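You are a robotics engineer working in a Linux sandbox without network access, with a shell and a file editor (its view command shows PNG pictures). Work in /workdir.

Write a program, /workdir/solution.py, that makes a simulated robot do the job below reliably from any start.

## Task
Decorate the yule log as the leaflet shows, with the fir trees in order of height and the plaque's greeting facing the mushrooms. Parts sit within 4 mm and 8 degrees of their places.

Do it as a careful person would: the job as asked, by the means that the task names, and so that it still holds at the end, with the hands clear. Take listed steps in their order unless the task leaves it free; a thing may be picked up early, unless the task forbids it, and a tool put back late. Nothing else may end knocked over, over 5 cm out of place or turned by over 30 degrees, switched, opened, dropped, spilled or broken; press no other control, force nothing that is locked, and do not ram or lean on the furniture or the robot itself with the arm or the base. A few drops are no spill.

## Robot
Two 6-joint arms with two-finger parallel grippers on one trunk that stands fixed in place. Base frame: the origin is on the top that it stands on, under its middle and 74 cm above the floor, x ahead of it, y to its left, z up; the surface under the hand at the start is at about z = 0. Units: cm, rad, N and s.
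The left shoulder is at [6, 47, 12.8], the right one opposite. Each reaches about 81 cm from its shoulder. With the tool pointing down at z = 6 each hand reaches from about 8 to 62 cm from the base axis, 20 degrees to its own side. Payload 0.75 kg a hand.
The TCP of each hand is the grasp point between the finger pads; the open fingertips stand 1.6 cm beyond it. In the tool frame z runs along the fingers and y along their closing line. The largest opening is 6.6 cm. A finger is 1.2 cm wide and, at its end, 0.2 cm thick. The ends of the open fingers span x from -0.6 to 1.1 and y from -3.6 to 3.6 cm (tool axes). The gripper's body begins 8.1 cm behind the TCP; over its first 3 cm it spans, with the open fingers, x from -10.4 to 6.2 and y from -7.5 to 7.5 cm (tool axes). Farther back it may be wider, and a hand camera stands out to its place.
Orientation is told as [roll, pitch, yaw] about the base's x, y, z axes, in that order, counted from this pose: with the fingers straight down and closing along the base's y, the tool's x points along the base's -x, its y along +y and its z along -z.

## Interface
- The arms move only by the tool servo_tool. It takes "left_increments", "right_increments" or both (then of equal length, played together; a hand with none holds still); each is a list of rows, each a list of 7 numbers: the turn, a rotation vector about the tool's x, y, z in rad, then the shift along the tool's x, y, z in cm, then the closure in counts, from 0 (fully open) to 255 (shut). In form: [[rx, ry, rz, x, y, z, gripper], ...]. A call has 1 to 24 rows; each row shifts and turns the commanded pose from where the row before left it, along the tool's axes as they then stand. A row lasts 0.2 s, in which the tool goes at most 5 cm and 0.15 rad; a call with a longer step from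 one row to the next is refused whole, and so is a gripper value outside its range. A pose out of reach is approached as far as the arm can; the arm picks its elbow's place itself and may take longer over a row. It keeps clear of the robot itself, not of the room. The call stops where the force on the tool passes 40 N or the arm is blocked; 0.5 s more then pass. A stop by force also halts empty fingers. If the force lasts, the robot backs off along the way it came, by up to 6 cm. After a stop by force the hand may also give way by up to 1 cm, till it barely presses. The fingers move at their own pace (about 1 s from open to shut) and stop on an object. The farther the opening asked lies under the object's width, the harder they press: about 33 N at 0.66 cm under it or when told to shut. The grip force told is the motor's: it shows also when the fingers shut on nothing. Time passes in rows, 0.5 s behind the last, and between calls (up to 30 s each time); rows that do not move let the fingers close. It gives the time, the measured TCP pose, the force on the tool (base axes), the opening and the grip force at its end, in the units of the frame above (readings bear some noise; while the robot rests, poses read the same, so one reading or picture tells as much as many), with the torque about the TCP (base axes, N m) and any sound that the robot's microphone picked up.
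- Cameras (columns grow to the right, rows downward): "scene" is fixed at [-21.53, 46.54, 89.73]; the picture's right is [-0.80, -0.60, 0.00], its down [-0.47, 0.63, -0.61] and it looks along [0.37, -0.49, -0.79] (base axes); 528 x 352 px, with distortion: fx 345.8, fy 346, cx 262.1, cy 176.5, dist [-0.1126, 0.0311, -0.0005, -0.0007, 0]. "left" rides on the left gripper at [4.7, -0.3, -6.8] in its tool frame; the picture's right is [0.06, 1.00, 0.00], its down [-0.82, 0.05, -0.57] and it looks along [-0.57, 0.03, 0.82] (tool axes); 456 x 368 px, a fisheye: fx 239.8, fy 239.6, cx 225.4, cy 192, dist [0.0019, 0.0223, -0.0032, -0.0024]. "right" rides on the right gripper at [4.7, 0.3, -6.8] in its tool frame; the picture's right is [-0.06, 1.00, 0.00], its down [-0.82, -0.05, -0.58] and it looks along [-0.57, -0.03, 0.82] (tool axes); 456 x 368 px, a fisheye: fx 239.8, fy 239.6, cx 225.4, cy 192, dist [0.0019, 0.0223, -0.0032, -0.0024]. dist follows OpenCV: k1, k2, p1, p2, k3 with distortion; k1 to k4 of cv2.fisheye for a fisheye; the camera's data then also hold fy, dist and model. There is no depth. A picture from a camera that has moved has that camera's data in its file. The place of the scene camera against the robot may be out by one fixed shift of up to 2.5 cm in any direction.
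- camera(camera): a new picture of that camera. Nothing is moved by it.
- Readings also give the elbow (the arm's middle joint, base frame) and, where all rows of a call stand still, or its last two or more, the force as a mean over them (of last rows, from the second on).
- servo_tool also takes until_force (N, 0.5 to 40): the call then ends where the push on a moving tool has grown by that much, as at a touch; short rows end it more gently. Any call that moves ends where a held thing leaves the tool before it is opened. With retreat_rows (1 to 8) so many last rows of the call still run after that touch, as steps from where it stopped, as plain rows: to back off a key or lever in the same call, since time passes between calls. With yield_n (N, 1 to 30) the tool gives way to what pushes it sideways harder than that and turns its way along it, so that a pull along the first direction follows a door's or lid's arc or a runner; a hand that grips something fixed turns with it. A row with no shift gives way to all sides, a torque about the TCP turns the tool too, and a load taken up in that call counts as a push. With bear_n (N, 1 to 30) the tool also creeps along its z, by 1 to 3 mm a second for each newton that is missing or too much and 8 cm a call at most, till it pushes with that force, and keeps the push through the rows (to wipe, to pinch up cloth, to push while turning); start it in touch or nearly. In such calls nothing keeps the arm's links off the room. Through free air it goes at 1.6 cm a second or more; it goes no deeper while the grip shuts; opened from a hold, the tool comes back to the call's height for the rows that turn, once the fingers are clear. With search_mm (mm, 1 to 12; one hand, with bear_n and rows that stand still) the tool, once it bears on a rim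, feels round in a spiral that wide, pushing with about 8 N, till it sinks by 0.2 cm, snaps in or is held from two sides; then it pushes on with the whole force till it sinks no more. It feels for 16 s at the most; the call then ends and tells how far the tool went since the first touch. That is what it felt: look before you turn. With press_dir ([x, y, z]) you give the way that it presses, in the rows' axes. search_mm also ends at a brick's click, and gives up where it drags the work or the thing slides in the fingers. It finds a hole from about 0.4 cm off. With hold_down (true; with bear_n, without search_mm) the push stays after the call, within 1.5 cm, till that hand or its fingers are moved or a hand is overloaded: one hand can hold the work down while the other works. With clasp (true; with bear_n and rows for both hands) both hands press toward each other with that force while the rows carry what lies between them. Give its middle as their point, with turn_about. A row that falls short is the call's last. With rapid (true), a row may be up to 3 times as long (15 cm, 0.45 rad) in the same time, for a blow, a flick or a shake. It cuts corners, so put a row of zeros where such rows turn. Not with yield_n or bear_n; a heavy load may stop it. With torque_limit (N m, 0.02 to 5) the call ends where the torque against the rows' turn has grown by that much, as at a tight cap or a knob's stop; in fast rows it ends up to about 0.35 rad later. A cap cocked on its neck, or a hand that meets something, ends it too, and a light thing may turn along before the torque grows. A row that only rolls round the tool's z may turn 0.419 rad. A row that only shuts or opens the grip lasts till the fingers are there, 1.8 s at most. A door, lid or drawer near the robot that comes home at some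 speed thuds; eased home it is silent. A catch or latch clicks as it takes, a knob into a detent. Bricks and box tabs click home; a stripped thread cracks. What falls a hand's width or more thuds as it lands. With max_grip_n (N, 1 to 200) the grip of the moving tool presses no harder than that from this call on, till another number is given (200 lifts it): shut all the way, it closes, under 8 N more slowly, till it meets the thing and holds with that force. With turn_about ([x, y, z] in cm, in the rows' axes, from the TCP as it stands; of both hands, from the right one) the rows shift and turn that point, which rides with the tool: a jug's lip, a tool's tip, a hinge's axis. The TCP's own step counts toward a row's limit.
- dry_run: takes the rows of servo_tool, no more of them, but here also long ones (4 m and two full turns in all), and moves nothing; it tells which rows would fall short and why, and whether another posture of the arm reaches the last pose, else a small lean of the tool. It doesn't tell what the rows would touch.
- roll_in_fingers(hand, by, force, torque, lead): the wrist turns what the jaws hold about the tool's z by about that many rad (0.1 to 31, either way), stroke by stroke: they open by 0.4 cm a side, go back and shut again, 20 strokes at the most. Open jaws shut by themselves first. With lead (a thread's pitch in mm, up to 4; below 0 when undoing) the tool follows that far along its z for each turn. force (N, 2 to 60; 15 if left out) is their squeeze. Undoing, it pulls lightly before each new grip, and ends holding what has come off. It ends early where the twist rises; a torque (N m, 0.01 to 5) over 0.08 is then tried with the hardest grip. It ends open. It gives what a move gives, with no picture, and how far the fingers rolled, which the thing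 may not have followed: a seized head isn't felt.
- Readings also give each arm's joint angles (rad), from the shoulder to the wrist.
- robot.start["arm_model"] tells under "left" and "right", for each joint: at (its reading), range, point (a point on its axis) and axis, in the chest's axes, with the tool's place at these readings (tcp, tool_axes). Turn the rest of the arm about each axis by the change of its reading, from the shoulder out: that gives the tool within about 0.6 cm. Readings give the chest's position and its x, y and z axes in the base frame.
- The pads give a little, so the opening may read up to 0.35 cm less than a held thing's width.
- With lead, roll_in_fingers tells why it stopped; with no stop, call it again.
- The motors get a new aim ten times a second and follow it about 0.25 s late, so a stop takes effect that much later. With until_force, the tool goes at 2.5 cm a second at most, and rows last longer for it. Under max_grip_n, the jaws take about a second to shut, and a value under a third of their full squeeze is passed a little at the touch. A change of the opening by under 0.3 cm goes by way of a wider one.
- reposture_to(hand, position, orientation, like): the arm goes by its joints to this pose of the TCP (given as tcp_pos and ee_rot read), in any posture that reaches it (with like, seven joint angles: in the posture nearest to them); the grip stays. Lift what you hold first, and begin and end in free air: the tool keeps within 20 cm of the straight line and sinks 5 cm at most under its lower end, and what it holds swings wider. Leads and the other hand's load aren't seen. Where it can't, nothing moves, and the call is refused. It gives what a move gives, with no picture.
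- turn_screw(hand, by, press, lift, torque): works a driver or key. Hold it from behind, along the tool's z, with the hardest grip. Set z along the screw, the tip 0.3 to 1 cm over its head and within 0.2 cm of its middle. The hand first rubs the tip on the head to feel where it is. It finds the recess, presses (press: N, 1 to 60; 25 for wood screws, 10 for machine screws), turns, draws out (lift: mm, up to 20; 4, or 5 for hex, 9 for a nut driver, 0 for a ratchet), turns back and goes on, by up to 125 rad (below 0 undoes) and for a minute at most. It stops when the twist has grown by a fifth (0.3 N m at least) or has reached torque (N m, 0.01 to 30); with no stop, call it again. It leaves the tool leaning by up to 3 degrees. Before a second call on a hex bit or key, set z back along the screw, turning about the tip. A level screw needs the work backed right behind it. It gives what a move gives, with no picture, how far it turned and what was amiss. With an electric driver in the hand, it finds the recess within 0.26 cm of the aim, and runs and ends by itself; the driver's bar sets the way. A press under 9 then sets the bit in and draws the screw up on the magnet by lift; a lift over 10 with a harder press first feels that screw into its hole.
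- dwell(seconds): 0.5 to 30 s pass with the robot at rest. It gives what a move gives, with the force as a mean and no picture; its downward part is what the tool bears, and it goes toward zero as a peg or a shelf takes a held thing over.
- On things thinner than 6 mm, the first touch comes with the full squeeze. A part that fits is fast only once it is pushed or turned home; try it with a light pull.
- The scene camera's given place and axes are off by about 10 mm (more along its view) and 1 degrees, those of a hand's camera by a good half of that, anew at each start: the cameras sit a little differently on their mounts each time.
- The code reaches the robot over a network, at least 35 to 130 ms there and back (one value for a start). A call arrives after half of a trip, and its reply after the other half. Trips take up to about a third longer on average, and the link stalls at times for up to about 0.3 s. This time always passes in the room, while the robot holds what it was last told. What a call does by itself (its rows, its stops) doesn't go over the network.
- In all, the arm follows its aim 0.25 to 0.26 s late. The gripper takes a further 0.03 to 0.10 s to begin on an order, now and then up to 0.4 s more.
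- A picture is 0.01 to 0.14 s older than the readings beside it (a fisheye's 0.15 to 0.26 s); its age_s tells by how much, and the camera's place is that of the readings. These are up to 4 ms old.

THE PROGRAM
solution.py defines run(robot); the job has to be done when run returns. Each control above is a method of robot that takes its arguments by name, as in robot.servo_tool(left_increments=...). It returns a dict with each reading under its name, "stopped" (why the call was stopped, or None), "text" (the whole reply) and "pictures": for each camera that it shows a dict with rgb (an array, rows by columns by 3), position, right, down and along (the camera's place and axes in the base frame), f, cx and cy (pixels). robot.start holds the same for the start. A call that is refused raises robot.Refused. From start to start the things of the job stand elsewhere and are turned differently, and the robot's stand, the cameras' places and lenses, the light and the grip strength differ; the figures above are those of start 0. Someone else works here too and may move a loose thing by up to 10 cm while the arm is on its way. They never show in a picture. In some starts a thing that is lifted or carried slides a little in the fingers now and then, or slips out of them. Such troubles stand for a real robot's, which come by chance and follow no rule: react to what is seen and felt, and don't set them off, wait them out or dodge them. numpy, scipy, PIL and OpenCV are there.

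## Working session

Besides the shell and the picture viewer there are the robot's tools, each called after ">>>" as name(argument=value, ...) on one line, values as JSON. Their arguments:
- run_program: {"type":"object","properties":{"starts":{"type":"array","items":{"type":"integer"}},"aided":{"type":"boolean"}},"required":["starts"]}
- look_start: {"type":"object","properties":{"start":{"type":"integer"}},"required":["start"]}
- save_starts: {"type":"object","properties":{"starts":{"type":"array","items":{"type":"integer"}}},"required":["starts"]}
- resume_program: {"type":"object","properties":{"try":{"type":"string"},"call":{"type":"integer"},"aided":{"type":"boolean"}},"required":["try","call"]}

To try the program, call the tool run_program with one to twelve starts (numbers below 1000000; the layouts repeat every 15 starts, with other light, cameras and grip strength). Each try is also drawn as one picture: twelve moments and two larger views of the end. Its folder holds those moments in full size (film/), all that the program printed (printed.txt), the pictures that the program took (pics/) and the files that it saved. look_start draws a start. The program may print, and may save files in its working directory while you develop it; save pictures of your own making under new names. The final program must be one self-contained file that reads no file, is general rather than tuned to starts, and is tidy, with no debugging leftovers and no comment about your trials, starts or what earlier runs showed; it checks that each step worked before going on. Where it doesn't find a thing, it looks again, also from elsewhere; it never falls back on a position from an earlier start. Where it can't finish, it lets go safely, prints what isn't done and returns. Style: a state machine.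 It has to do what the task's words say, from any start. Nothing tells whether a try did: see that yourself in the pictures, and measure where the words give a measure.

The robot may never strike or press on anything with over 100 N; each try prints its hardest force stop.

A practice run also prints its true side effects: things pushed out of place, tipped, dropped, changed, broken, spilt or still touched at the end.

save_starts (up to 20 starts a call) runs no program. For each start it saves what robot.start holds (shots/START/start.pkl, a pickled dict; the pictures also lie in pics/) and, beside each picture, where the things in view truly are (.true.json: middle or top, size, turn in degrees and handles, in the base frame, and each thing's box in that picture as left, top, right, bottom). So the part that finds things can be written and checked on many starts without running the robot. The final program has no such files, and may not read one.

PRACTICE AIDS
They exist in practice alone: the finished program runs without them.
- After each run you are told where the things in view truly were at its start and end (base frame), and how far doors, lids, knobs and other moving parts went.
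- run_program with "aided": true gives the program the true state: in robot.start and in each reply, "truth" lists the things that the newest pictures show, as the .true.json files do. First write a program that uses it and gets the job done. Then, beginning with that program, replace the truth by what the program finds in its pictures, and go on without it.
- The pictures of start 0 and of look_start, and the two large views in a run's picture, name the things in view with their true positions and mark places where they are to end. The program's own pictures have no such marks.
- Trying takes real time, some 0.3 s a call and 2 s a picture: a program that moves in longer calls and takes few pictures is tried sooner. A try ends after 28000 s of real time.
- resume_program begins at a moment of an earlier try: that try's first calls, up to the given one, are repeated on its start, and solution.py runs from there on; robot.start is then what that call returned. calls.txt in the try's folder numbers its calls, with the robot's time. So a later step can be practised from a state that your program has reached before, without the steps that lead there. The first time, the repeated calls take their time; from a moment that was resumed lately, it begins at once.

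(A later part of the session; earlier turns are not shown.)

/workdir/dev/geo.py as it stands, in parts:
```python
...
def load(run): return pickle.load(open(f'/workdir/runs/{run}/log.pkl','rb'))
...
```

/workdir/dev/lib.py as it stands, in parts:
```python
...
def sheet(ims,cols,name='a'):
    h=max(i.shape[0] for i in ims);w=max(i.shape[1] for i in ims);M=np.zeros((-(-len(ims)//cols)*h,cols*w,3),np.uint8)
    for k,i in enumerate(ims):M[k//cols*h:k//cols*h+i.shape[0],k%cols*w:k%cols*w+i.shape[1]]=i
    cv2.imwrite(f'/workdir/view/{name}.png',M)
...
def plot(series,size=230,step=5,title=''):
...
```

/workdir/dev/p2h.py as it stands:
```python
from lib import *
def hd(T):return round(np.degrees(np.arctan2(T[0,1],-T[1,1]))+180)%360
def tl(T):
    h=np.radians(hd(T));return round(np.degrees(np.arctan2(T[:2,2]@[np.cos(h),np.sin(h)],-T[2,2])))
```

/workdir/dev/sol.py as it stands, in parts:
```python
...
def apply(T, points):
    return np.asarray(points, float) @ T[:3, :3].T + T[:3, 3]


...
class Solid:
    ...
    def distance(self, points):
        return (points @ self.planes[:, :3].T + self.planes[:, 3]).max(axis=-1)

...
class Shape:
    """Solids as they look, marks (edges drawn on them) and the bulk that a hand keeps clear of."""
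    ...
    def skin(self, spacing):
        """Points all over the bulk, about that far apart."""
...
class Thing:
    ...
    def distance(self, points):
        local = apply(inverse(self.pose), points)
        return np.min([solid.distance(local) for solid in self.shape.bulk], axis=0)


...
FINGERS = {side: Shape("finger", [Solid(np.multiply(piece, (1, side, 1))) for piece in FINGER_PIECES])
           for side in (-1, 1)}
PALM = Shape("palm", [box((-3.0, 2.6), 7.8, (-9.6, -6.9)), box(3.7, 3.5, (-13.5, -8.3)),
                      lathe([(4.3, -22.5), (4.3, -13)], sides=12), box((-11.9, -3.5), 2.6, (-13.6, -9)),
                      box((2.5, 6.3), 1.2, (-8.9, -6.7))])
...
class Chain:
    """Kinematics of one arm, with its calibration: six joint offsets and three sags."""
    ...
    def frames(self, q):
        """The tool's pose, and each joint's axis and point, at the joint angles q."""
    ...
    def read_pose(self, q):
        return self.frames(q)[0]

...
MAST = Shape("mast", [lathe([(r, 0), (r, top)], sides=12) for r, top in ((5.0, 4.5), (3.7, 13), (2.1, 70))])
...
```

View /workdir/view/a.png

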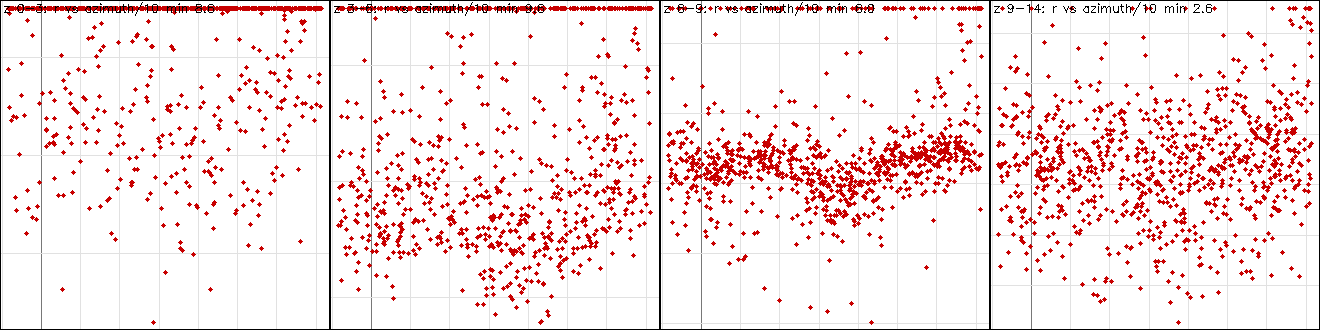

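```bash
cd /workdir/dev; cat > s4.py <<'E'
from lib import *
from p2h import hd,tl
st,rows=pickle.load(open('self2.pkl','rb'));c=Chain(st,'right');ims=[]
parts={n:Shape('x',[s]).skin(.6) for n,s in zip(('bar','body','wrist','d405','stalk'),PALM.solids)};F=FINGERS[1].skin(.4)
def pts(gap,names): 
    f=F+(0,gap/2,0);return np.vstack([f,f*(1,-1,1)]+[parts[n] for n in names])
o=np.array([6.02,-47]);R=[r for r in rows if r[0]=='base']
for names in (('bar','body','wrist'),('bar','body','wrist','d405','stalk')):
    PP=[apply(c.read_pose(q),pts(gap,names)) for _,gap,q,w in R];L=[pts(gap,names) for _,gap,q,w in R]
    RZ=[np.c_[np.linalg.norm(P[:,:2]-o,axis=1),P[:,2]] for P in PP];keep=[(z[:,0]<15)&(z[:,1]<14) for z in RZ]
    def dist(v,z):
        d=z-v[:2];return np.linalg.norm(np.maximum(d,0),axis=1)+np.minimum(d.max(1),0)-v[2]
    f=lambda v:np.array([dist(v,z[k]).min() if k.any() else 5 for z,k in zip(RZ,keep)])
    b=least_squares(f,[8,5,2.5],loss='cauchy',f_scale=.3);r=f(b.x);print(names[-1],b.x,np.percentile(r,[1,5,25,50,75,90,95,99]))
    if len(names)==3: r0=r;W=np.array([dist(b.x,z).argmin() for z in RZ]);C=np.array([P[w] for P,w in zip(PP,W)]);Lc=np.array([l[w] for l,w in zip(L,W)])
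Q=np.array([x[2] for x in R]);az=np.degrees(np.arctan2(*(C[:,:2]-o).T[::-1]))
ims=[plot([(az/20,np.clip(r0,-2,3),(0,0,200),0)],330,1,'res vs contact az/20'),plot([(Lc[:,2]/2,np.clip(r0,-2,3),(0,0,200),0)],330,1,'res vs tool z/2'),plot([(Q[r0<1,2]*10,Q[r0<1,4]*10,(200,200,200),0),(Q[r0>1,2]*10,Q[r0>1,4]*10,(0,0,200),0)],330,2,'q2,q4 x10')]
for (k,g,q,w),r in zip(R,r0):
    if r>1.2 and q[2]<2.6: T,_,j=c.frames(q);print(g,round(r,1),T[:3,3],hd(T),tl(T),q)
M=[r for r in rows if r[0]=='mast'];S=[]
for _,gap,q,w in M:
    T,_,j=c.frames(q);P=apply(T,pts(gap,('bar','body','wrist')));S.append((Thing(MAST).distance(P).min(),Thing(MAST).distance(apply(T,pts(gap,('d405','stalk')))).min(),Thing(MAST).distance(np.linspace(j[2],j[4],30)).min(),Thing(MAST).distance(apply(T,pts(gap,()))).min()))
S=np.array(S);print(np.percentile(S[:,0],[5,25,50,75,90,95,99,100]),S[S[:,0]>1.0][:12]);sheet(ims,4)
E
python s4.py | head -50
```

```text
wrist [14.98 13.   -4.33] [-1.2  -0.85 -0.32  0.04  0.36  1.25  2.76  5.  ]
stalk [15.72 13.73 -5.11] [-1.21 -0.85 -0.33  0.03  0.34  0.96  2.4   5.  ]
6.6 5.0 [ -8.46 -31.7    5.33] 22 51 [ 2.83  0.19  2.27 -0.53  1.46  2.72]
6.6 3.0 [ -6.27 -37.61   8.23] 304 36 [ 2.35 -0.08  2.33  0.11  1.52 -3.  ]
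6.6 2.7 [  3.   -39.4   13.22] 350 25 [ 2.47 -0.68  2.54 -0.21  1.67  2.66]
6.6 5.0 [ 14.2  -49.11  17.07] 271 33 [ 0.83 -0.82  2.52 -0.4   1.86  2.34]
6.6 3.5 [ 11.88 -42.87  13.77] 337 -24 [ 0.08 -0.74  2.54  0.19  1.71  0.46]
6.6 5.0 [-12.87 -32.24   3.27] 225 -23 [ 2.78 -0.03  2.4  -0.44  1.   -0.87]
6.6 1.7 [  9.9  -38.46  12.18] 306 37 [ 1.74 -0.46  2.52 -0.27  1.67  2.74]
4.3 5.0 [  0.23 -42.29  16.55] 160 22 [ 1.04 -1.25  2.58  0.4   1.87 -1.66]
4.3 2.1 [  4.84 -39.51  12.32] 122 -19 [ 1.91 -0.7   2.56 -0.07  1.62 -0.21]
4.3 3.9 [ -8.37 -35.26   8.89] 33 46 [ 2.99 -0.04  2.36 -0.49  1.5   2.63]
4.3 5.0 [-14.04 -30.04   3.06] 60 50 [ 3.01  0.19  2.37 -0.87  1.18  2.56]
4.3 2.2 [  4.95 -38.69  12.53] 154 -12 [ 2.02 -0.84  2.58 -0.13  1.56 -0.66]
4.3 2.3 [  1.18 -40.79  12.58] 87 -16 [ 1.94 -0.78  2.57  0.11  1.6   0.42]
4.3 5.0 [  4.83 -38.3   15.44] 37 33 [ 2.92 -0.89  2.6  -0.44  1.81  2.25]
4.3 4.1 [ 14.87 -48.38  14.51] 254 46 [ 0.77 -0.49  2.53 -0.38  1.81  2.67]
4.3 1.6 [  6.98 -38.38  12.  ] 321 45 [ 2.09 -0.35  2.52 -0.26  1.71  2.83]
4.3 4.3 [ -6.94 -35.89   3.7 ] 346 49 [ 2.65  0.24  2.24 -0.18  1.5   2.99]
2.8 5.0 [-13.27 -31.78   4.91] 55 38 [ 2.95  0.01  2.38 -0.66  1.14  2.39]
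2.8 3.6 [ -9.03 -35.6    6.31] 218 -14 [ 2.73 -0.31  2.51 -0.25  1.08 -0.94]
2.8 3.3 [  7.68 -38.79  13.72] 165 47 [ 0.27 -0.53  2.6   0.39  1.8  -2.66]
2.8 2.5 [ 10.85 -41.43  12.89] 168 44 [ 0.14 -0.43  2.54  0.25  1.77 -2.83]
6.6 3.1 [  7.94 -38.57  13.42] 181 54 [ 0.45 -0.33  2.54  0.35  1.81 -2.79]
6.6 3.1 [ -6.27 -33.76   2.53] 175 -23 [ 2.53 -0.06  2.46 -0.22  1.1  -0.39]
6.6 5.0 [ -8.42 -34.7    5.73] 330 0 [ 2.44 -0.38  2.56 -0.    0.96  2.96]
4.3 5.0 [-13.26 -32.1    2.51] 58 28 [ 2.87 -0.01  2.44 -0.59  0.95  2.26]
4.3 5.0 [  1.95 -40.75  17.55] 158 23 [ 0.78 -1.15  2.54  0.4   1.89 -1.88]
4.3 2.1 [  2.05 -39.76  12.46] 255 44 [ 1.59 -0.34  2.49  0.2   1.75 -2.91]
4.3 2.8 [ -9.49 -34.58   6.31] 231 -24 [ 2.85 -0.26  2.51 -0.43  1.1  -0.95]
4.3 2.5 [ -7.81 -33.44   7.89] 56 43 [ 3.04 -0.2   2.54 -0.68  1.29  2.42]
4.3 4.2 [  3.83 -39.98  14.47] 209 52 [ 0.9  -0.41  2.55  0.32  1.87 -2.8 ]
2.8 2.6 [  1.17 -41.73  12.97] 241 50 [ 1.44 -0.39  2.56  0.29  1.8  -2.83]
2.8 3.4 [ -9.74 -32.43   1.3 ] 22 14 [ 2.58 -0.06  2.48 -0.26  0.89  2.37]
2.8 4.8 [ -8.07 -34.6    8.07] 30 50 [ 2.97  0.03  2.35 -0.52  1.51  2.68]
2.8 5.0 [ 10.09 -39.72  16.02] 344 46 [ 2.29 -0.64  2.57 -0.43  1.9   2.58]
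2.8 2.2 [ 14.23 -45.61  12.64] 273 26 [ 0.91 -0.75  2.6  -0.29  1.64  2.46]
2.8 5.0 [ -6.98 -33.75   1.61] 347 21 [ 2.51 -0.02  2.45 -0.17  1.06  2.84]
2.8 4.6 [  1.91 -40.65  14.87] 239 -15 [ 2.89 -1.04  2.58 -0.26  1.68 -1.31]
2.8 2.4 [ 13.43 -46.43  12.92] 106 23 [-0.62 -0.81  2.6   0.24  1.67 -2.48]
[-2.12 -1.85 -1.35 -0.26  0.59  1.3   3.45  3.71] [[ 1.11  1.35  9.93  1.35]
 [ 3.71 -2.46  8.9   4.2 ]
 [ 1.24  1.28  6.62  1.28]
 [ 1.28 -1.8   5.88  4.96]
 [ 3.58 -2.4   7.7   6.68]
 [ 3.2  -1.77  8.28  3.2 ]
 [ 1.14 -2.84  5.87  5.74]
 [ 1.81 -2.93  4.14  4.46]
 [ 3.69 -1.98 10.82  3.69]
 [ 2.26  5.07  0.57  5.07]
```

View /workdir/view/a.png

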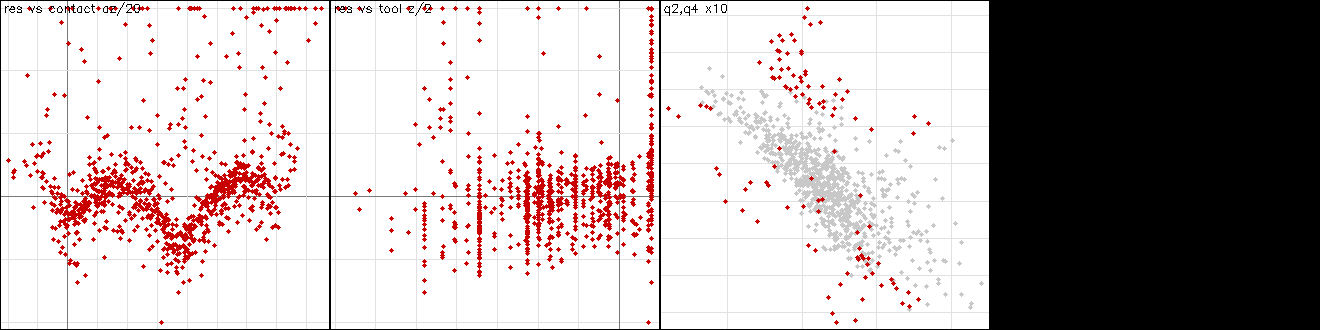

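```bash
cd /workdir/dev; cat > s5.py <<'E'
from lib import *
from p2h import hd,tl
st,rows=pickle.load(open('self2.pkl','rb'));c=Chain(st,'right');ims=[]
H=PALM.skin(.7);F=FINGERS[1].skin(.4)
def pts(gap):
    f=F+(0,gap/2,0);return np.vstack([f,f*(1,-1,1),H])
o=np.array([6.02,-47,0]);R=[r for r in rows if r[0]=='base' and r[2][0]<2.35 and abs(r[2][5])<2.9]
D=pickle.load(open('/workdir/runs/016_start40/log.pkl','rb'))
R+=[('x',5.6,np.array([1.76,-0.39,2.72,0.,0.74,-0.05]),0),('x',5.6,np.array([1.66,-0.15,2.46,0.28,1.39,-2.82]),0)]
L=[pts(g) for _,g,q,w in R];PP=[apply(c.read_pose(q),l)-o for (_,g,q,w),l in zip(R,L)]
K=[(np.linalg.norm(P[:,:2],axis=1)<17) for P in PP];ang=np.radians(np.arange(0,360,45));N=np.c_[np.cos(ang),np.sin(ang)]
def dist(v,P):
    side=(P[:,:2]@N.T-np.array([v[0],v[1],v[2],v[3],v[3],v[3],v[2],v[1]])).max(1);top=P[:,2]-v[4]
    return np.max([side,top,(side+top+v[5])*.707],axis=0)
def up(P): return np.maximum(np.linalg.norm(P[:,:2],axis=1)-7,P[:,2]-17).min()
ok=np.array([up(P)>0 for P in PP]);print(len(R),ok.sum())
f=lambda v:np.array([dist(v,P[k]).min() if k.any() else 5 for P,k in zip(PP,K)])
b=least_squares(f,[10.5,10.8,10,10.8,8.5,1],loss='cauchy',f_scale=.3);r=f(b.x);print(b.x,np.percentile(r[ok],[1,5,25,50,75,90,95,99]),r[-2:])
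for i in np.flatnonzero((r>.8)&ok): w=dist(b.x,PP[i]).argmin();print(round(r[i],1),R[i][1],L[i][w],PP[i][w],R[i][2])
E
python s5.py | head -40
```

```text
752 444
[ 10.18  10.37  10.01  10.78   8.53 -23.29] [-1.08 -0.77 -0.33 -0.02  0.2   0.42  0.54  1.61] [0.13 0.92]
0.9 6.6 [-3.  -7.8 -6.9] [-10.18   4.93   9.44] [ 2.29 -0.37  2.68  0.21  0.74  2.08]
2.1 6.6 [ 2.7  -4.36 -4.  ] [-6.27 11.98  8.04] [ 2.32 -0.39  2.64  0.01  0.94  0.18]
0.8 6.6 [-2.63  6.05 -3.95] [ 8.6  -7.22  9.19] [-0.46 -0.26  2.56  0.13  1.16 -2.83]
3.8 4.3 [  3.7   3.5 -13.5] [-11.41   8.9   12.29] [ 2.29 -0.27  2.74  0.75  0.35 -1.22]
7.1 4.3 [ 0.82 -2.15  1.62] [ 8.57  8.27 15.67] [-0.72 -1.04  2.62  0.59  1.95 -2.1 ]
7.0 2.8 [ 0.82 -1.4   1.62] [ 0.53 10.16 15.54] [-0.08 -1.1   2.61  0.52  1.99 -2.11]
0.9 2.8 [-1.03 -2.67 -0.54] [7.88 8.   9.28] [ 0.84 -0.29  2.48 -0.15  1.43  2.89]
7.0 2.8 [ 0.82 -1.4   1.62] [-7.28  9.43 15.5 ] [ 0.65 -0.95  2.65  0.61  1.96 -2.23]
0.9 6.6 [0.82 3.3  1.62] [8.87 7.07 7.  ] [ 0.56 -0.39  2.51 -0.08  1.35 -0.22]
0.9 5.6 [-0.21  3.08  1.47] [-4.15 10.92  5.61] [ 1.66 -0.15  2.46  0.28  1.39 -2.82]
```

```bash
cd /workdir; ls; wc -l src/*.py; cat build.sh
```

```text
build.sh
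dev
mont.py
pics
runs
shots
solution.py
src
start0
view
   82 src/10_geometry.py
  207 src/15_shapes.py
  223 src/20_arm.py
   31 src/28_colour.py
  261 src/30_vision.py
  183 src/35_finding.py
  184 src/40_planning.py
   93 src/45_hands.py
  198 src/50_bench.py
  287 src/60_job.py
 1749 total
#!/bin/sh
# build.sh [extra files]: concatenates src/*.py (and extras) into solution.py and dev/sol.py
cd /workdir; cat src/*.py > dev/sol.py; cat src/*.py "$@" > solution.py
```

```bash
cd /workdir; cat src/10_geometry.py src/15_shapes.py
```

```text
"""Decorates the yule log: end plates, fir trees, plaque, mushroom stems, mushroom caps.

Lengths are in cm and angles in rad unless a name says degrees. A pose is a 4 x 4 matrix.
"""
import contextlib
import itertools

import cv2
import numpy as np
from scipy.optimize import least_squares
from scipy.sparse.csgraph import dijkstra
from scipy.spatial import ConvexHull
from scipy.spatial.transform import Rotation


class Trouble(Exception):
    """A step did not work; the state machine decides what follows."""


# ---------------------------------------------------------------- poses

TOOL_DOWN = np.diag([-1.0, 1.0, -1.0, 1.0])
UP = np.array([0.0, 0.0, 1.0])


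def pose(shift=(0, 0, 0), turn=(0, 0, 0)):
    T = np.eye(4)
    T[:3, :3] = cv2.Rodrigues(np.array(turn, float))[0]
    T[:3, 3] = shift
    return T


def flat_pose(x, y, yaw=0.0, z=0.0):
    return pose((x, y, z), (0, 0, yaw))


def from_twist(v):
    return pose(v[:3], v[3:6])


def to_twist(T):
    return np.r_[T[:3, 3], Rotation.from_matrix(T[:3, :3]).as_rotvec()]


def inverse(T):
    out = np.eye(4)
    out[:3, :3] = T[:3, :3].T
    out[:3, 3] = -T[:3, :3].T @ T[:3, 3]
    return out


def apply(T, points):
    return np.asarray(points, float) @ T[:3, :3].T + T[:3, 3]


def shifted(T, by):
    out = T.copy()
    out[:3, 3] += by
    return out


def yaw_of(T):
    return np.arctan2(T[1, 0], T[0, 0])


def lean_of(T):
    return np.arccos(np.clip(T[2, 2], -1, 1))


def wrap(angle):
    return (angle + np.pi) % (2 * np.pi) - np.pi


def unit(v):
    v = np.asarray(v, float)
    return v / (np.linalg.norm(v, axis=-1, keepdims=True) + 1e-12)


def tool_pose(point, heading_deg, tilt_deg=0.0):
    """Fingers down and leaning by tilt towards the heading, the way that the camera looks."""
    heading, tilt = np.radians([heading_deg, tilt_deg])
    return pose(point, (0, 0, heading)) @ pose(turn=(0, -tilt, 0)) @ TOOL_DOWN


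# ---------------------------------------------------------------- shapes

class Solid:
    """A convex piece of a thing. Its colour names the layer of a picture in which its outline shows."""

    def __init__(self, corners, colour=None):
        self.corners, self.colour = np.array(corners, float), colour
        hull = ConvexHull(self.corners)
        self.planes = np.unique(hull.equations.round(5), axis=0)
        self.middle = (self.corners.min(axis=0) + self.corners.max(axis=0)) / 2
        self.radius = np.linalg.norm(self.corners - self.middle, axis=1).max()
        edges = [(*np.delete(hull.simplices[face], k), face, other)
                 for face, row in enumerate(hull.neighbors) for k, other in enumerate(row)
                 if face < other and hull.equations[face, :3] @ hull.equations[other, :3] < 0.99999]
        edges = np.array(edges)
        self.ends, self.sides = edges[:, :2], hull.equations[edges[:, 2:]]
        self.triangles = self.corners[hull.simplices]

    def distance(self, points):
        return (points @ self.planes[:, :3].T + self.planes[:, 3]).max(axis=-1)

    def depth(self, eye, rays):
        """How far along each unit ray the solid is met; infinite where it is missed."""
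        out = np.full(len(rays), np.inf)
        near = np.linalg.norm(np.cross(rays, self.middle - eye), axis=1) < self.radius
        if near.any():
            slope = rays[near] @ self.planes[:, :3].T + 1e-12
            reach = -(self.planes[:, :3] @ eye + self.planes[:, 3]) / slope
            enter = np.where(slope < 0, reach, 0).max(axis=1)
            leave = np.where(slope > 0, reach, np.inf).min(axis=1)
            out[near] = np.where(enter < leave, enter, np.inf)
        return out

    def outline(self, eye, spacing):
        """Points on the outline seen from the eye, that angle apart, with tangents and outward directions."""
        facing = self.sides[..., :3] @ eye + self.sides[..., 3] > 0
        chosen = np.flatnonzero(facing[:, 0] != facing[:, 1])
        a, b = self.corners[self.ends[chosen, 0]], self.corners[self.ends[chosen, 1]]
        spans = np.linalg.norm(unit(a - eye) - unit(b - eye), axis=1) + 1e-9
        marks = np.arange(spacing / 2, spans.sum(), spacing)
        k = np.searchsorted(np.cumsum(spans), marks)
        share = ((np.cumsum(spans)[k] - marks) / spans[k])[:, None]
        weight = share * np.linalg.norm(a[k] - eye, axis=1, keepdims=True)
        share = weight / (weight + (1 - share) * np.linalg.norm(b[k] - eye, axis=1, keepdims=True))
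        points = a[k] + share * (b[k] - a[k])
        return points, unit(b[k] - a[k]), points - self.middle


def box(x, y, z, colour=None):
    """Each of x, y and z is a (low, high) pair, or a half width."""
    return Solid(list(itertools.product(*[v if np.ndim(v) else (-v, v) for v in (x, y, z)])), colour)


def lathe(profile, colour=None, at=(0, 0), sides=32):
    """A round solid from (radius, height) pairs."""
    turn = np.arange(sides) * 2 * np.pi / sides
    return Solid([(at[0] + r * np.cos(a), at[1] + r * np.sin(a), z) for r, z in profile for a in turn], colour)


def line_marks(a, b, count, outward, colour):
    a, b = np.array(a, float), np.array(b, float)
    return [(a + (b - a) * (k + 0.5) / count, unit(b - a), outward, colour) for k in range(count)]


def circle_marks(centre, radius, count, sign, colour):
    turn = np.arange(count) * 2 * np.pi / count
    ways = np.c_[np.cos(turn), np.sin(turn), 0 * turn]
    return [(centre + radius * way, np.cross(UP, way), sign * way, colour) for way in ways]


class Shape:
    """Solids as they look, marks (edges drawn on them) and the bulk that a hand keeps clear of."""

    def __init__(self, kind, solids, marks=(), bulk=None):
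        self.kind, self.solids = kind, solids
        self.marks = [np.array(column) for column in zip(*marks)]
        self.bulk = solids if bulk is None else bulk
        corners = np.vstack([solid.corners for solid in solids])
        self.height = corners[:, 2].max()
        self.radius = np.abs(corners[:, 0]).max()
        self.colour = solids[0].colour
        self.centre = (corners.min(axis=0) + corners.max(axis=0)) / 2
        self.extent = np.linalg.norm(corners - self.centre, axis=1).max()

    def skin(self, spacing):
        """Points all over the bulk, about that far apart."""
        points = [solid.corners for solid in self.bulk]
        for triangle in np.concatenate([solid.triangles for solid in self.bulk]):
            count = int(2 * np.linalg.norm(np.ptp(triangle, axis=0)) / spacing) + 1
            shares = [(i, j, count - i - j) for i in range(count + 1) for j in range(count + 1 - i)]
            points.append(np.array(shares) @ triangle / count)
        points = np.vstack(points)
        return points[np.unique(np.round(points / spacing), axis=0, return_index=True)[1]]


class Thing:
    def __init__(self, shape, at=None):
        self.shape, self.pose = shape, np.eye(4) if at is None else at

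    @property
    def middle(self):
        return apply(self.pose, [0, 0, self.shape.height / 2])

    def distance(self, points):
        local = apply(inverse(self.pose), points)
        return np.min([solid.distance(local) for solid in self.shape.bulk], axis=0)


# The log's frame lies under the middle of its board, with the mushrooms' rings towards -x.
BOARD_TOP, LOG_TOP, LOG_X, LOG_END = 0.8, 7.6, 2.58, 12.52
HOLES_Y, SLOT_Y, GROOVE_Y = (9.33, 4.21, -0.31), -7.24, 12.87
RINGS, RING_TOP = ((-5.03, 8.515), (-5.335, 2.5), (-5.035, -8.52)), 1.36


def log_shape():
    bend = np.linspace(0, np.pi / 2, 9)
    section = [(side * (1.18 + 2.82 * np.cos(a)), LOG_TOP - 2.82 + 2.82 * np.sin(a)) for side in (-1, 1) for a in bend]
    section += [(-4.0, BOARD_TOP), (4.0, BOARD_TOP)]
    solids = [Solid([(x * (8 - bevel), y * (16 - bevel), z) for x in (-1, 1) for y in (-1, 1)
                     for bevel, z in ((0.1, 0), (0, 0.1), (0, 0.7), (0.1, BOARD_TOP))], "gold"),
              Solid([(LOG_X + x, y, z) for x, z in section for y in (-LOG_END, LOG_END)], "not gold")]
    marks = []
    for side in (-1, 1):
        solids.append(box((LOG_X - 4.69, LOG_X + 4.69), sorted((side * 13.21, side * 13.9)), (BOARD_TOP, 2.04), "not gold"))
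        solids += [box(sorted((LOG_X + way * 4.1, LOG_X + way * 4.69)), sorted((side * 12.17, side * 13.21)),
                       (BOARD_TOP, 2.04), "not gold") for way in (-1, 1)]
        for x, way in ((0.685, side), (0.364, -side)):
            marks += line_marks((LOG_X + side * x, SLOT_Y - 3, LOG_TOP), (LOG_X + side * x, SLOT_Y + 3, LOG_TOP),
                                10, (way, 0, 0), "white")
        marks += [mark for way in (-1, 1) for mark in 2 * line_marks(
            (LOG_X + way * 0.4, SLOT_Y + side * 3.19, LOG_TOP), (LOG_X + way * 0.66, SLOT_Y + side * 3.19, LOG_TOP),
            1, (0, side, 0), "white")]
    for y in HOLES_Y:
        marks += circle_marks((LOG_X, y, LOG_TOP), 0.835, 20, 1, "white")
        marks += circle_marks((LOG_X, y, LOG_TOP), 0.455, 10, -1, "white")
    bulk = solids + [lathe([(1.55, BOARD_TOP), (1.55, RING_TOP)], at=at, sides=12) for at in RINGS]
    for (x, y), begin in itertools.product(RINGS, np.arange(16) * np.pi / 8):
        solids.append(Solid([(x + r * np.cos(begin + k * np.pi / 16), y + r * np.sin(begin + k * np.pi / 16), z)
                             for r, k in ((1.145, 0), (1.145, 2), (1.547, 0), (1.547, 1), (1.547, 2))
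                             for z in (BOARD_TOP, RING_TOP)], "not gold"))
    return Shape("log", solids, marks, bulk)


def flat_shape(kind, half, half_thickness, height, colour):
    """A hand sees it edge on, so its corners are marked: they tell how it lies between the fingers."""
    marks = [mark for side in (-1, 1) for z, way, layer in ((0, -1, colour), (height, 1, "any"))
             for mark in line_marks((side * half, -half_thickness / 2, z), (side * half, half_thickness / 2, z),
                                    6, (side, 0, way), layer)]
    return Shape(kind, [box(half, half_thickness, (0, height), colour)], marks)


def tree_shape(tiers):
    radii, levels = 0.435 + 0.327 * np.arange(tiers)[::-1], PEG + 0.93 * np.arange(tiers + 1)
    solids = [lathe([(r - 0.11, low), (r - 0.03, low + 0.03), (r, low + 0.11), (r, high - 0.11), (r - 0.03, high - 0.03),
                     (r - 0.11, high)], "green") for r, low, high in zip(radii, levels, levels[1:])]
    solids.append(lathe([(0.15, 0), (0.33, 0.35), (0.33, PEG)], "peg", sides=16))
    return Shape("tree", solids, bulk=[lathe([(radii[0], PEG), (radii[0], levels[1]), (0.44, levels[-1])], sides=12),
                                       solids[-1]])


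PEG = 2.73
LOG = log_shape()
PLATE = flat_shape("plate", 4.0, 0.3, 8.0, "brown")
PLAQUE = flat_shape("plaque", 3.05, 0.25, 4.2, "ivory")
TREES = [tree_shape(tiers) for tiers in (6, 5, 4)]
STEM = Shape("stem", [lathe([(0.93, 0), (1.04, 0.15), (1.04, 1.63), (0.51, 2.54)], "cream"),
                      lathe([(0.51, 2.54), (0.51, 3.13), (0.42, 3.28)], "cream", sides=16)])
CAP = Shape("cap", [lathe([(1.67, 0), (1.7, 0.1), (1.7, 0.88), (1.44, 1.41), (0.8, 1.8)], "red")])
RACK_PITCH, RACK_FLOOR, BLOCK_PITCH = 5.5, 0.6, 6.6
RACK = Shape("rack", [box(4.5, 8.0, (0, RACK_FLOOR), "pale")]
             + [box(4.5, (k * RACK_PITCH - 0.9, k * RACK_PITCH + 0.9), (RACK_FLOOR, 1.8), "pale") for k in (-1, 0, 1)])
BLOCK = Shape("block", [box(3.0, 9.5, (0, 3.0), "wood")])
LEAFLET = Shape("leaflet", [Solid([(x + back, y, z) for x, z in ((0, 0), (7.7, 29)) for back in (0, 0.5) for y in (-21, 21)]),
                            box((0, 13.6), 21, (0, 0.4))],
                line_marks((0, -20.5, 0), (0, 20.5, 0), 40, (-1, 0, 0), "pale")
                + [mark for side in (-1, 1) for a, b in (((0.1, 0.4), (2.15, 8)), ((0.5, 0.2), (13, 0.2)))
                   for mark in line_marks((a[0], 21 * side, a[1]), (b[0], 21 * side, b[1]), 14, (0, side, 0), "pale")])

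# A finger in the tool's frame, y counted outward from its pad: the wedge, then the root.
FINGER_TIP = np.array([0.32, 0.0, 1.6])
FINGER_WAIST = [(1.8, 0.3, -3), (1.8, 2.35, -3), (-2.0, 0.4, -3), (-2.0, 2.5, -3)]
FINGER_PIECES = [FINGER_WAIST + list(itertools.product((-0.18, 0.82), (0, 0.2), (1.62,))),
                 FINGER_WAIST + [(2.7, 0.5, -4), (2.7, 2.9, -4), (-3.0, 0.6, -4.5), (-3.0, 2.9, -4.5),
                                 (2.2, 0.5, -6.3), (2.2, 3, -6.3), (-2.6, 0.6, -7), (-2.6, 3, -7)]]
FINGERS = {side: Shape("finger", [Solid(np.multiply(piece, (1, side, 1))) for piece in FINGER_PIECES])
           for side in (-1, 1)}
PALM = Shape("palm", [box((-3.0, 2.6), 7.8, (-9.6, -6.9)), box(3.7, 3.5, (-13.5, -8.3)),
                      lathe([(4.3, -22.5), (4.3, -13)], sides=12), box((-11.9, -3.5), 2.6, (-13.6, -9)),
                      box((2.5, 6.3), 1.2, (-8.9, -6.7))])


def fingers_of(tool, gap):
    return [Thing(shape, tool @ pose((0, side * gap / 2, 0))) for side, shape in FINGERS.items()]


def finger_edges(gap):
    """The sharp edges of the open fingers, by which a camera's place on the hand is found."""
    marks = []
    for side in (-1, 1):
        def at(x, y, z):
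            return x, side * (gap / 2 + y), z
        marks += line_marks(at(0.833, 0.237, 1.414), at(1.430, 1.569, -1.591), 16, (1, side, 0), "dark")
        marks += line_marks(at(-0.280, 0.017, 1.295), at(-2.388, 0.605, -4.512), 24, (0, -side, 0), "dark")
        marks += line_marks(at(0.666, 0.013, 1.605), at(-0.034, 0.013, 1.601), 6, (0, -side, 0), "dark")
    return Shape("finger edges", [box(0.01, 0.01, 0.01)], marks)
```

```bash
cd /workdir; cat src/20_arm.py
```

```text
# ---------------------------------------------------------------- the arms

JOINTS, BENDS = [0, 1, 3, 4, 5, 6], [1, 2, 4]
FULL_GAP = 6.6
ROW_SHIFT, ROW_TURN, ROWS_PER_CALL = 4.0, 0.13, 24
JOINT_STEP = 0.6e-3


class Chain:
    """Kinematics of one arm, with its calibration: six joint offsets and three sags."""

    def __init__(self, start, name):
        model = start["arm_model"][name]
        chest = np.array(start["chest position"])
        self.home = np.array(model["at"])[JOINTS]
        self.limits = np.array(model["range"])[JOINTS]
        self.points = np.array(model["point"])[JOINTS] + chest
        self.axes = unit(np.array(model["axis"])[JOINTS])
        self.tool = pose(chest + model["tcp"], Rotation.from_matrix(np.transpose(model["tool_axes"])).as_rotvec())
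        self.calibration = np.zeros(9)

    def frames(self, q):
        """The tool's pose, and each joint's axis and point, at the joint angles q."""
        T, link = np.eye(4), np.eye(4)
        axes, points = np.empty((6, 3)), np.empty((6, 3))
        for i in range(6):
            axes[i] = T[:3, :3] @ self.axes[i]
            points[i] = T[:3, :3] @ self.points[i] + T[:3, 3]
            link[:3, :3] = cv2.Rodrigues(self.axes[i] * (q[i] - self.home[i]))[0]
            link[:3, 3] = self.points[i] - link[:3, :3] @ self.points[i]
            T = T @ link
        return T @ self.tool, axes, points

    def read_pose(self, q):
        return self.frames(q)[0]

    def burdens(self, q):
        """The moments, in kg m, of the arm's weight about the shoulder, the elbow and the wrist."""
        T, axes, points = self.frames(q)
        masses = ((0.8, points[2]), (0.6, points[4]), (1.0, T[:3, 3] - 12 * T[:3, 2]))
        levers = np.array([sum(mass * (at - points[joint]) for mass, at in masses[k:]) for k, joint in enumerate(BENDS)])
        return (axes[BENDS, 0] * levers[:, 1] - axes[BENDS, 1] * levers[:, 0]) / 100

    def errors(self, q, calibration=None):
        """How far the joints truly stand from their readings q."""
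        calibration = self.calibration if calibration is None else calibration
        out = calibration[:6].copy()
        out[BENDS] -= calibration[6:] * self.burdens(q)
        return out

    def true_pose(self, q, calibration=None):
        return self.read_pose(q + self.errors(q, calibration))

    def solve(self, goal, q):
        """Joint angles near q that read as the goal, or None."""
        q = np.array(q, float)
        weight = np.array([1, 1, 1, 20, 20, 20.0])
        for _ in range(40):
            T, axes, points = self.frames(q)
            miss = weight * np.r_[goal[:3, 3] - T[:3, 3], cv2.Rodrigues(goal[:3, :3] @ T[:3, :3].T)[0].ravel()]
            if np.abs(miss).max() < 1e-3:
                return q
            J = np.vstack([np.cross(axes, T[:3, 3] - points).T, axes.T]) * weight[:, None]
            step = np.linalg.solve(J.T @ J + 0.05 * np.eye(6), J.T @ miss)
            q += step * min(1.0, 0.4 / np.abs(step).max())
        return None

    def solve_true(self, goal, q):
        """Joint readings near q at which the tool truly is at the goal, or None."""
        true = self.solve(goal, q)
        return None if true is None else true - self.errors(true - self.calibration[:6])

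    def posture(self, goal):
        """Joint readings for the goal with the elbow up and the wrist bent down, or None."""
        wrist = goal[:3, 3] - 20 * goal[:3, 2] - self.points[1]
        if np.linalg.norm(wrist) > 60:
            return None
        home = self.points[4] - self.points[1]
        waist = self.home[0] + self.axes[0, 2] * wrap(np.arctan2(wrist[1], wrist[0]) - np.arctan2(home[1], home[0]))
        q = np.array([waist, 0.0, 1.7, 0.0, 1.3, 0.0])
        T, axes, _ = self.frames(q)
        q[5] = np.arctan2(np.cross(T[:3, 1], goal[:3, 1]) @ axes[5], T[:3, 1] @ goal[:3, 1])
        q = self.solve_true(goal, q)
        if q is None:
            return None
        q[5] = wrap(q[5])
        return q if self.allows(q) and q[4] > 0.3 else None

    def allows(self, q, margin=0.06):
        return bool(np.all(q > self.limits[:, 0] + margin) and np.all(q < self.limits[:, 1] - margin) and q[2] > 0.38)


class Friction:
    """By how much each joint's aim must lead it: a bias, and a lag in the way that it moves. A Kalman filter."""

    LAG = np.array([1.8, 16.5, 6.0, 2.3, 4.0, 2.0]) * 1e-3
    SPREAD = np.array([(4, 6, 4, 4, 4, 4), (0.5, 3, 1.5, 0.7, 1, 0.7)]).T * 1e-3
    DRIFT = np.array([(1.5, 1.5, 1.5, 4, 3, 3), (0, 0.3, 0, 0, 0, 0)]).T * 1e-3
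    NOISE = 2.5e-3

    def __init__(self, chain):
        self.chain = chain
        self.state = np.c_[np.zeros(6), self.LAG]
        self.doubt = np.square(self.SPREAD)[:, None] * np.eye(2)

    def aim(self, q, way):
        """The aim that brings the joints to q, each moving in its way (1 or -1), or lets them rest there (0)."""
        aim = q + self.state[:, 0] + way * self.state[:, 1]
        aim[1] += (0.026 - 0.009 * way[1]) * (self.chain.burdens(q)[0] + 0.7)
        return aim

    def learn(self, way, shortfall, travel):
        self.doubt += travel * np.square(self.DRIFT)[:, None] * np.eye(2)
        surprise = np.clip(shortfall, -self.LAG - 8e-3, self.LAG + 8e-3)
        for joint in np.flatnonzero(way):
            shows = np.array([1, way[joint]])
            gain = self.doubt[joint] @ shows / (shows @ self.doubt[joint] @ shows + self.NOISE ** 2)
            self.state[joint] += gain * surprise[joint]
            self.doubt[joint] -= np.outer(gain, shows @ self.doubt[joint])


class Arm:
    """Moves one arm to true poses, making up for the friction and softness of its joints."""

    def __init__(self, robot, name):
        self.robot, self.name = robot, name
        self.chain = Chain(robot.start, name)
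        self.friction = Friction(self.chain)
        self.q = self.chain.home.copy()
        self.take(robot.start)
        self.aim = self.q.copy()
        self.closure = 0

    def take(self, reply):
        read = pose(reply[self.name + "_tcp_pos"], Rotation.from_euler("xyz", reply[self.name + "_ee_rot"]).as_rotvec())
        angles = np.array(reply[self.name + "_joint angles"])[JOINTS]
        q = self.chain.solve(read @ TOOL_DOWN, angles)
        self.q = angles if q is None else q
        self.gap = reply[self.name + "_finger_gap"]

    @property
    def pose(self):
        return self.chain.true_pose(self.q)

    def line(self, goal, end=None, start=None, step=ROW_SHIFT):
        """Joint readings along a straight line to the goal; end is its posture where that is far off."""
        q = self.q if start is None else start
        end = self.chain.solve_true(goal, q) if end is None else end
        if end is None or not self.chain.allows(end, 0.02):
            return None
        first, origin = q, self.chain.true_pose(q)[:3, 3]
        count = int(np.ceil(max(np.linalg.norm(goal[:3, 3] - origin) / step, np.abs(end - q).max() / 0.2, 1)))
        path = []
        for share in np.arange(1, count) / count:
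            T = self.chain.true_pose(first + share * (end - first))
            T[:3, 3] = origin + share * (goal[:3, 3] - origin)
            q = self.chain.solve_true(T, first + share * (end - first))
            if q is None or not self.chain.allows(q, 0.02):
                return None
            path.append(q)
        return path + [end]

    def rows(self, aims):
        """Rows of servo_tool that lead from the present aim through the given ones."""
        rows, last = [], self.aim
        for aim in aims:
            for pieces in range(1, 40):
                poses = [self.chain.read_pose(last + (aim - last) * k / pieces) for k in range(pieces + 1)]
                steps = np.array([to_twist(inverse(a) @ b) for a, b in zip(poses, poses[1:])])
                if (np.linalg.norm(steps[:, :3], axis=1).max() < 4.9
                        and np.linalg.norm(steps[:, 3:], axis=1).max() < ROW_TURN):
                    break
            rows += [[*map(float, s[3:]), *map(float, s[:3]), self.closure] for s in steps]
            last = aim
        return rows

    def send(self, aims, **options):
        rows = self.rows(aims)
        for k in range(0, len(rows), ROWS_PER_CALL):
            reply = self.robot.servo_tool(**{self.name + "_increments": rows[k:k + ROWS_PER_CALL]}, **options)
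            self.take(reply)
            if reply["stopped"] or "out of reach" in reply["text"]:
                self.aim, self.friction = self.q.copy(), Friction(self.chain)
                raise Trouble(f"the {self.name} arm was stopped: {reply['stopped'] or 'out of reach'}")
        self.aim = aims[-1]

    def follow(self, path, free=True):
        """Goes through the joint readings of a path. In free air the joints' friction is learnt from it.

        The aims first take up the friction, and let go of it at the end, so that the arm does not creep on.
        """
        ways, way, last, start = [], np.zeros(6), self.q, self.q
        for q in path:
            moves = np.abs(q - last) > JOINT_STEP
            way, last = np.where(moves, np.sign(q - last), way), np.where(moves, q, last)
            ways.append(way)
        aims = [self.friction.aim(q, way) for q, way in zip(path, ways)]
        self.send([self.friction.aim(start, 0.7 * ways[0]), *aims, *3 * aims[-1:], self.friction.aim(path[-1], 0 * way)])
        if not free:
            return
        if np.linalg.norm(self.chain.read_pose(path[-1])[:3, 3] - self.chain.read_pose(self.q)[:3, 3]) > 2.2:
            raise Trouble(f"the {self.name} arm fell short")
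        self.friction.learn(way, path[-1] - self.q, np.abs(self.q - start).max())

    def go(self, goal, step=ROW_SHIFT, free=True):
        path = self.line(goal, step=step)
        if path is None:
            raise Trouble(f"the {self.name} arm cannot reach its goal")
        self.follow(path, free)

    def settle(self, goal, within=0.12, tries=4):
        """Goes to the goal and corrects until the readings are that near to it."""
        for _ in range(tries):
            miss = to_twist(inverse(goal) @ self.pose)
            if np.linalg.norm(miss[:3]) < within and np.linalg.norm(miss[3:]) < 0.012 + within / 20:
                return
            self.go(goal, step=2.0)

    def set_gap(self, gap, **options):
        self.closure = int(round(255 * np.clip(1 - gap / FULL_GAP, 0, 1)))
        self.send([self.aim], **options)
```

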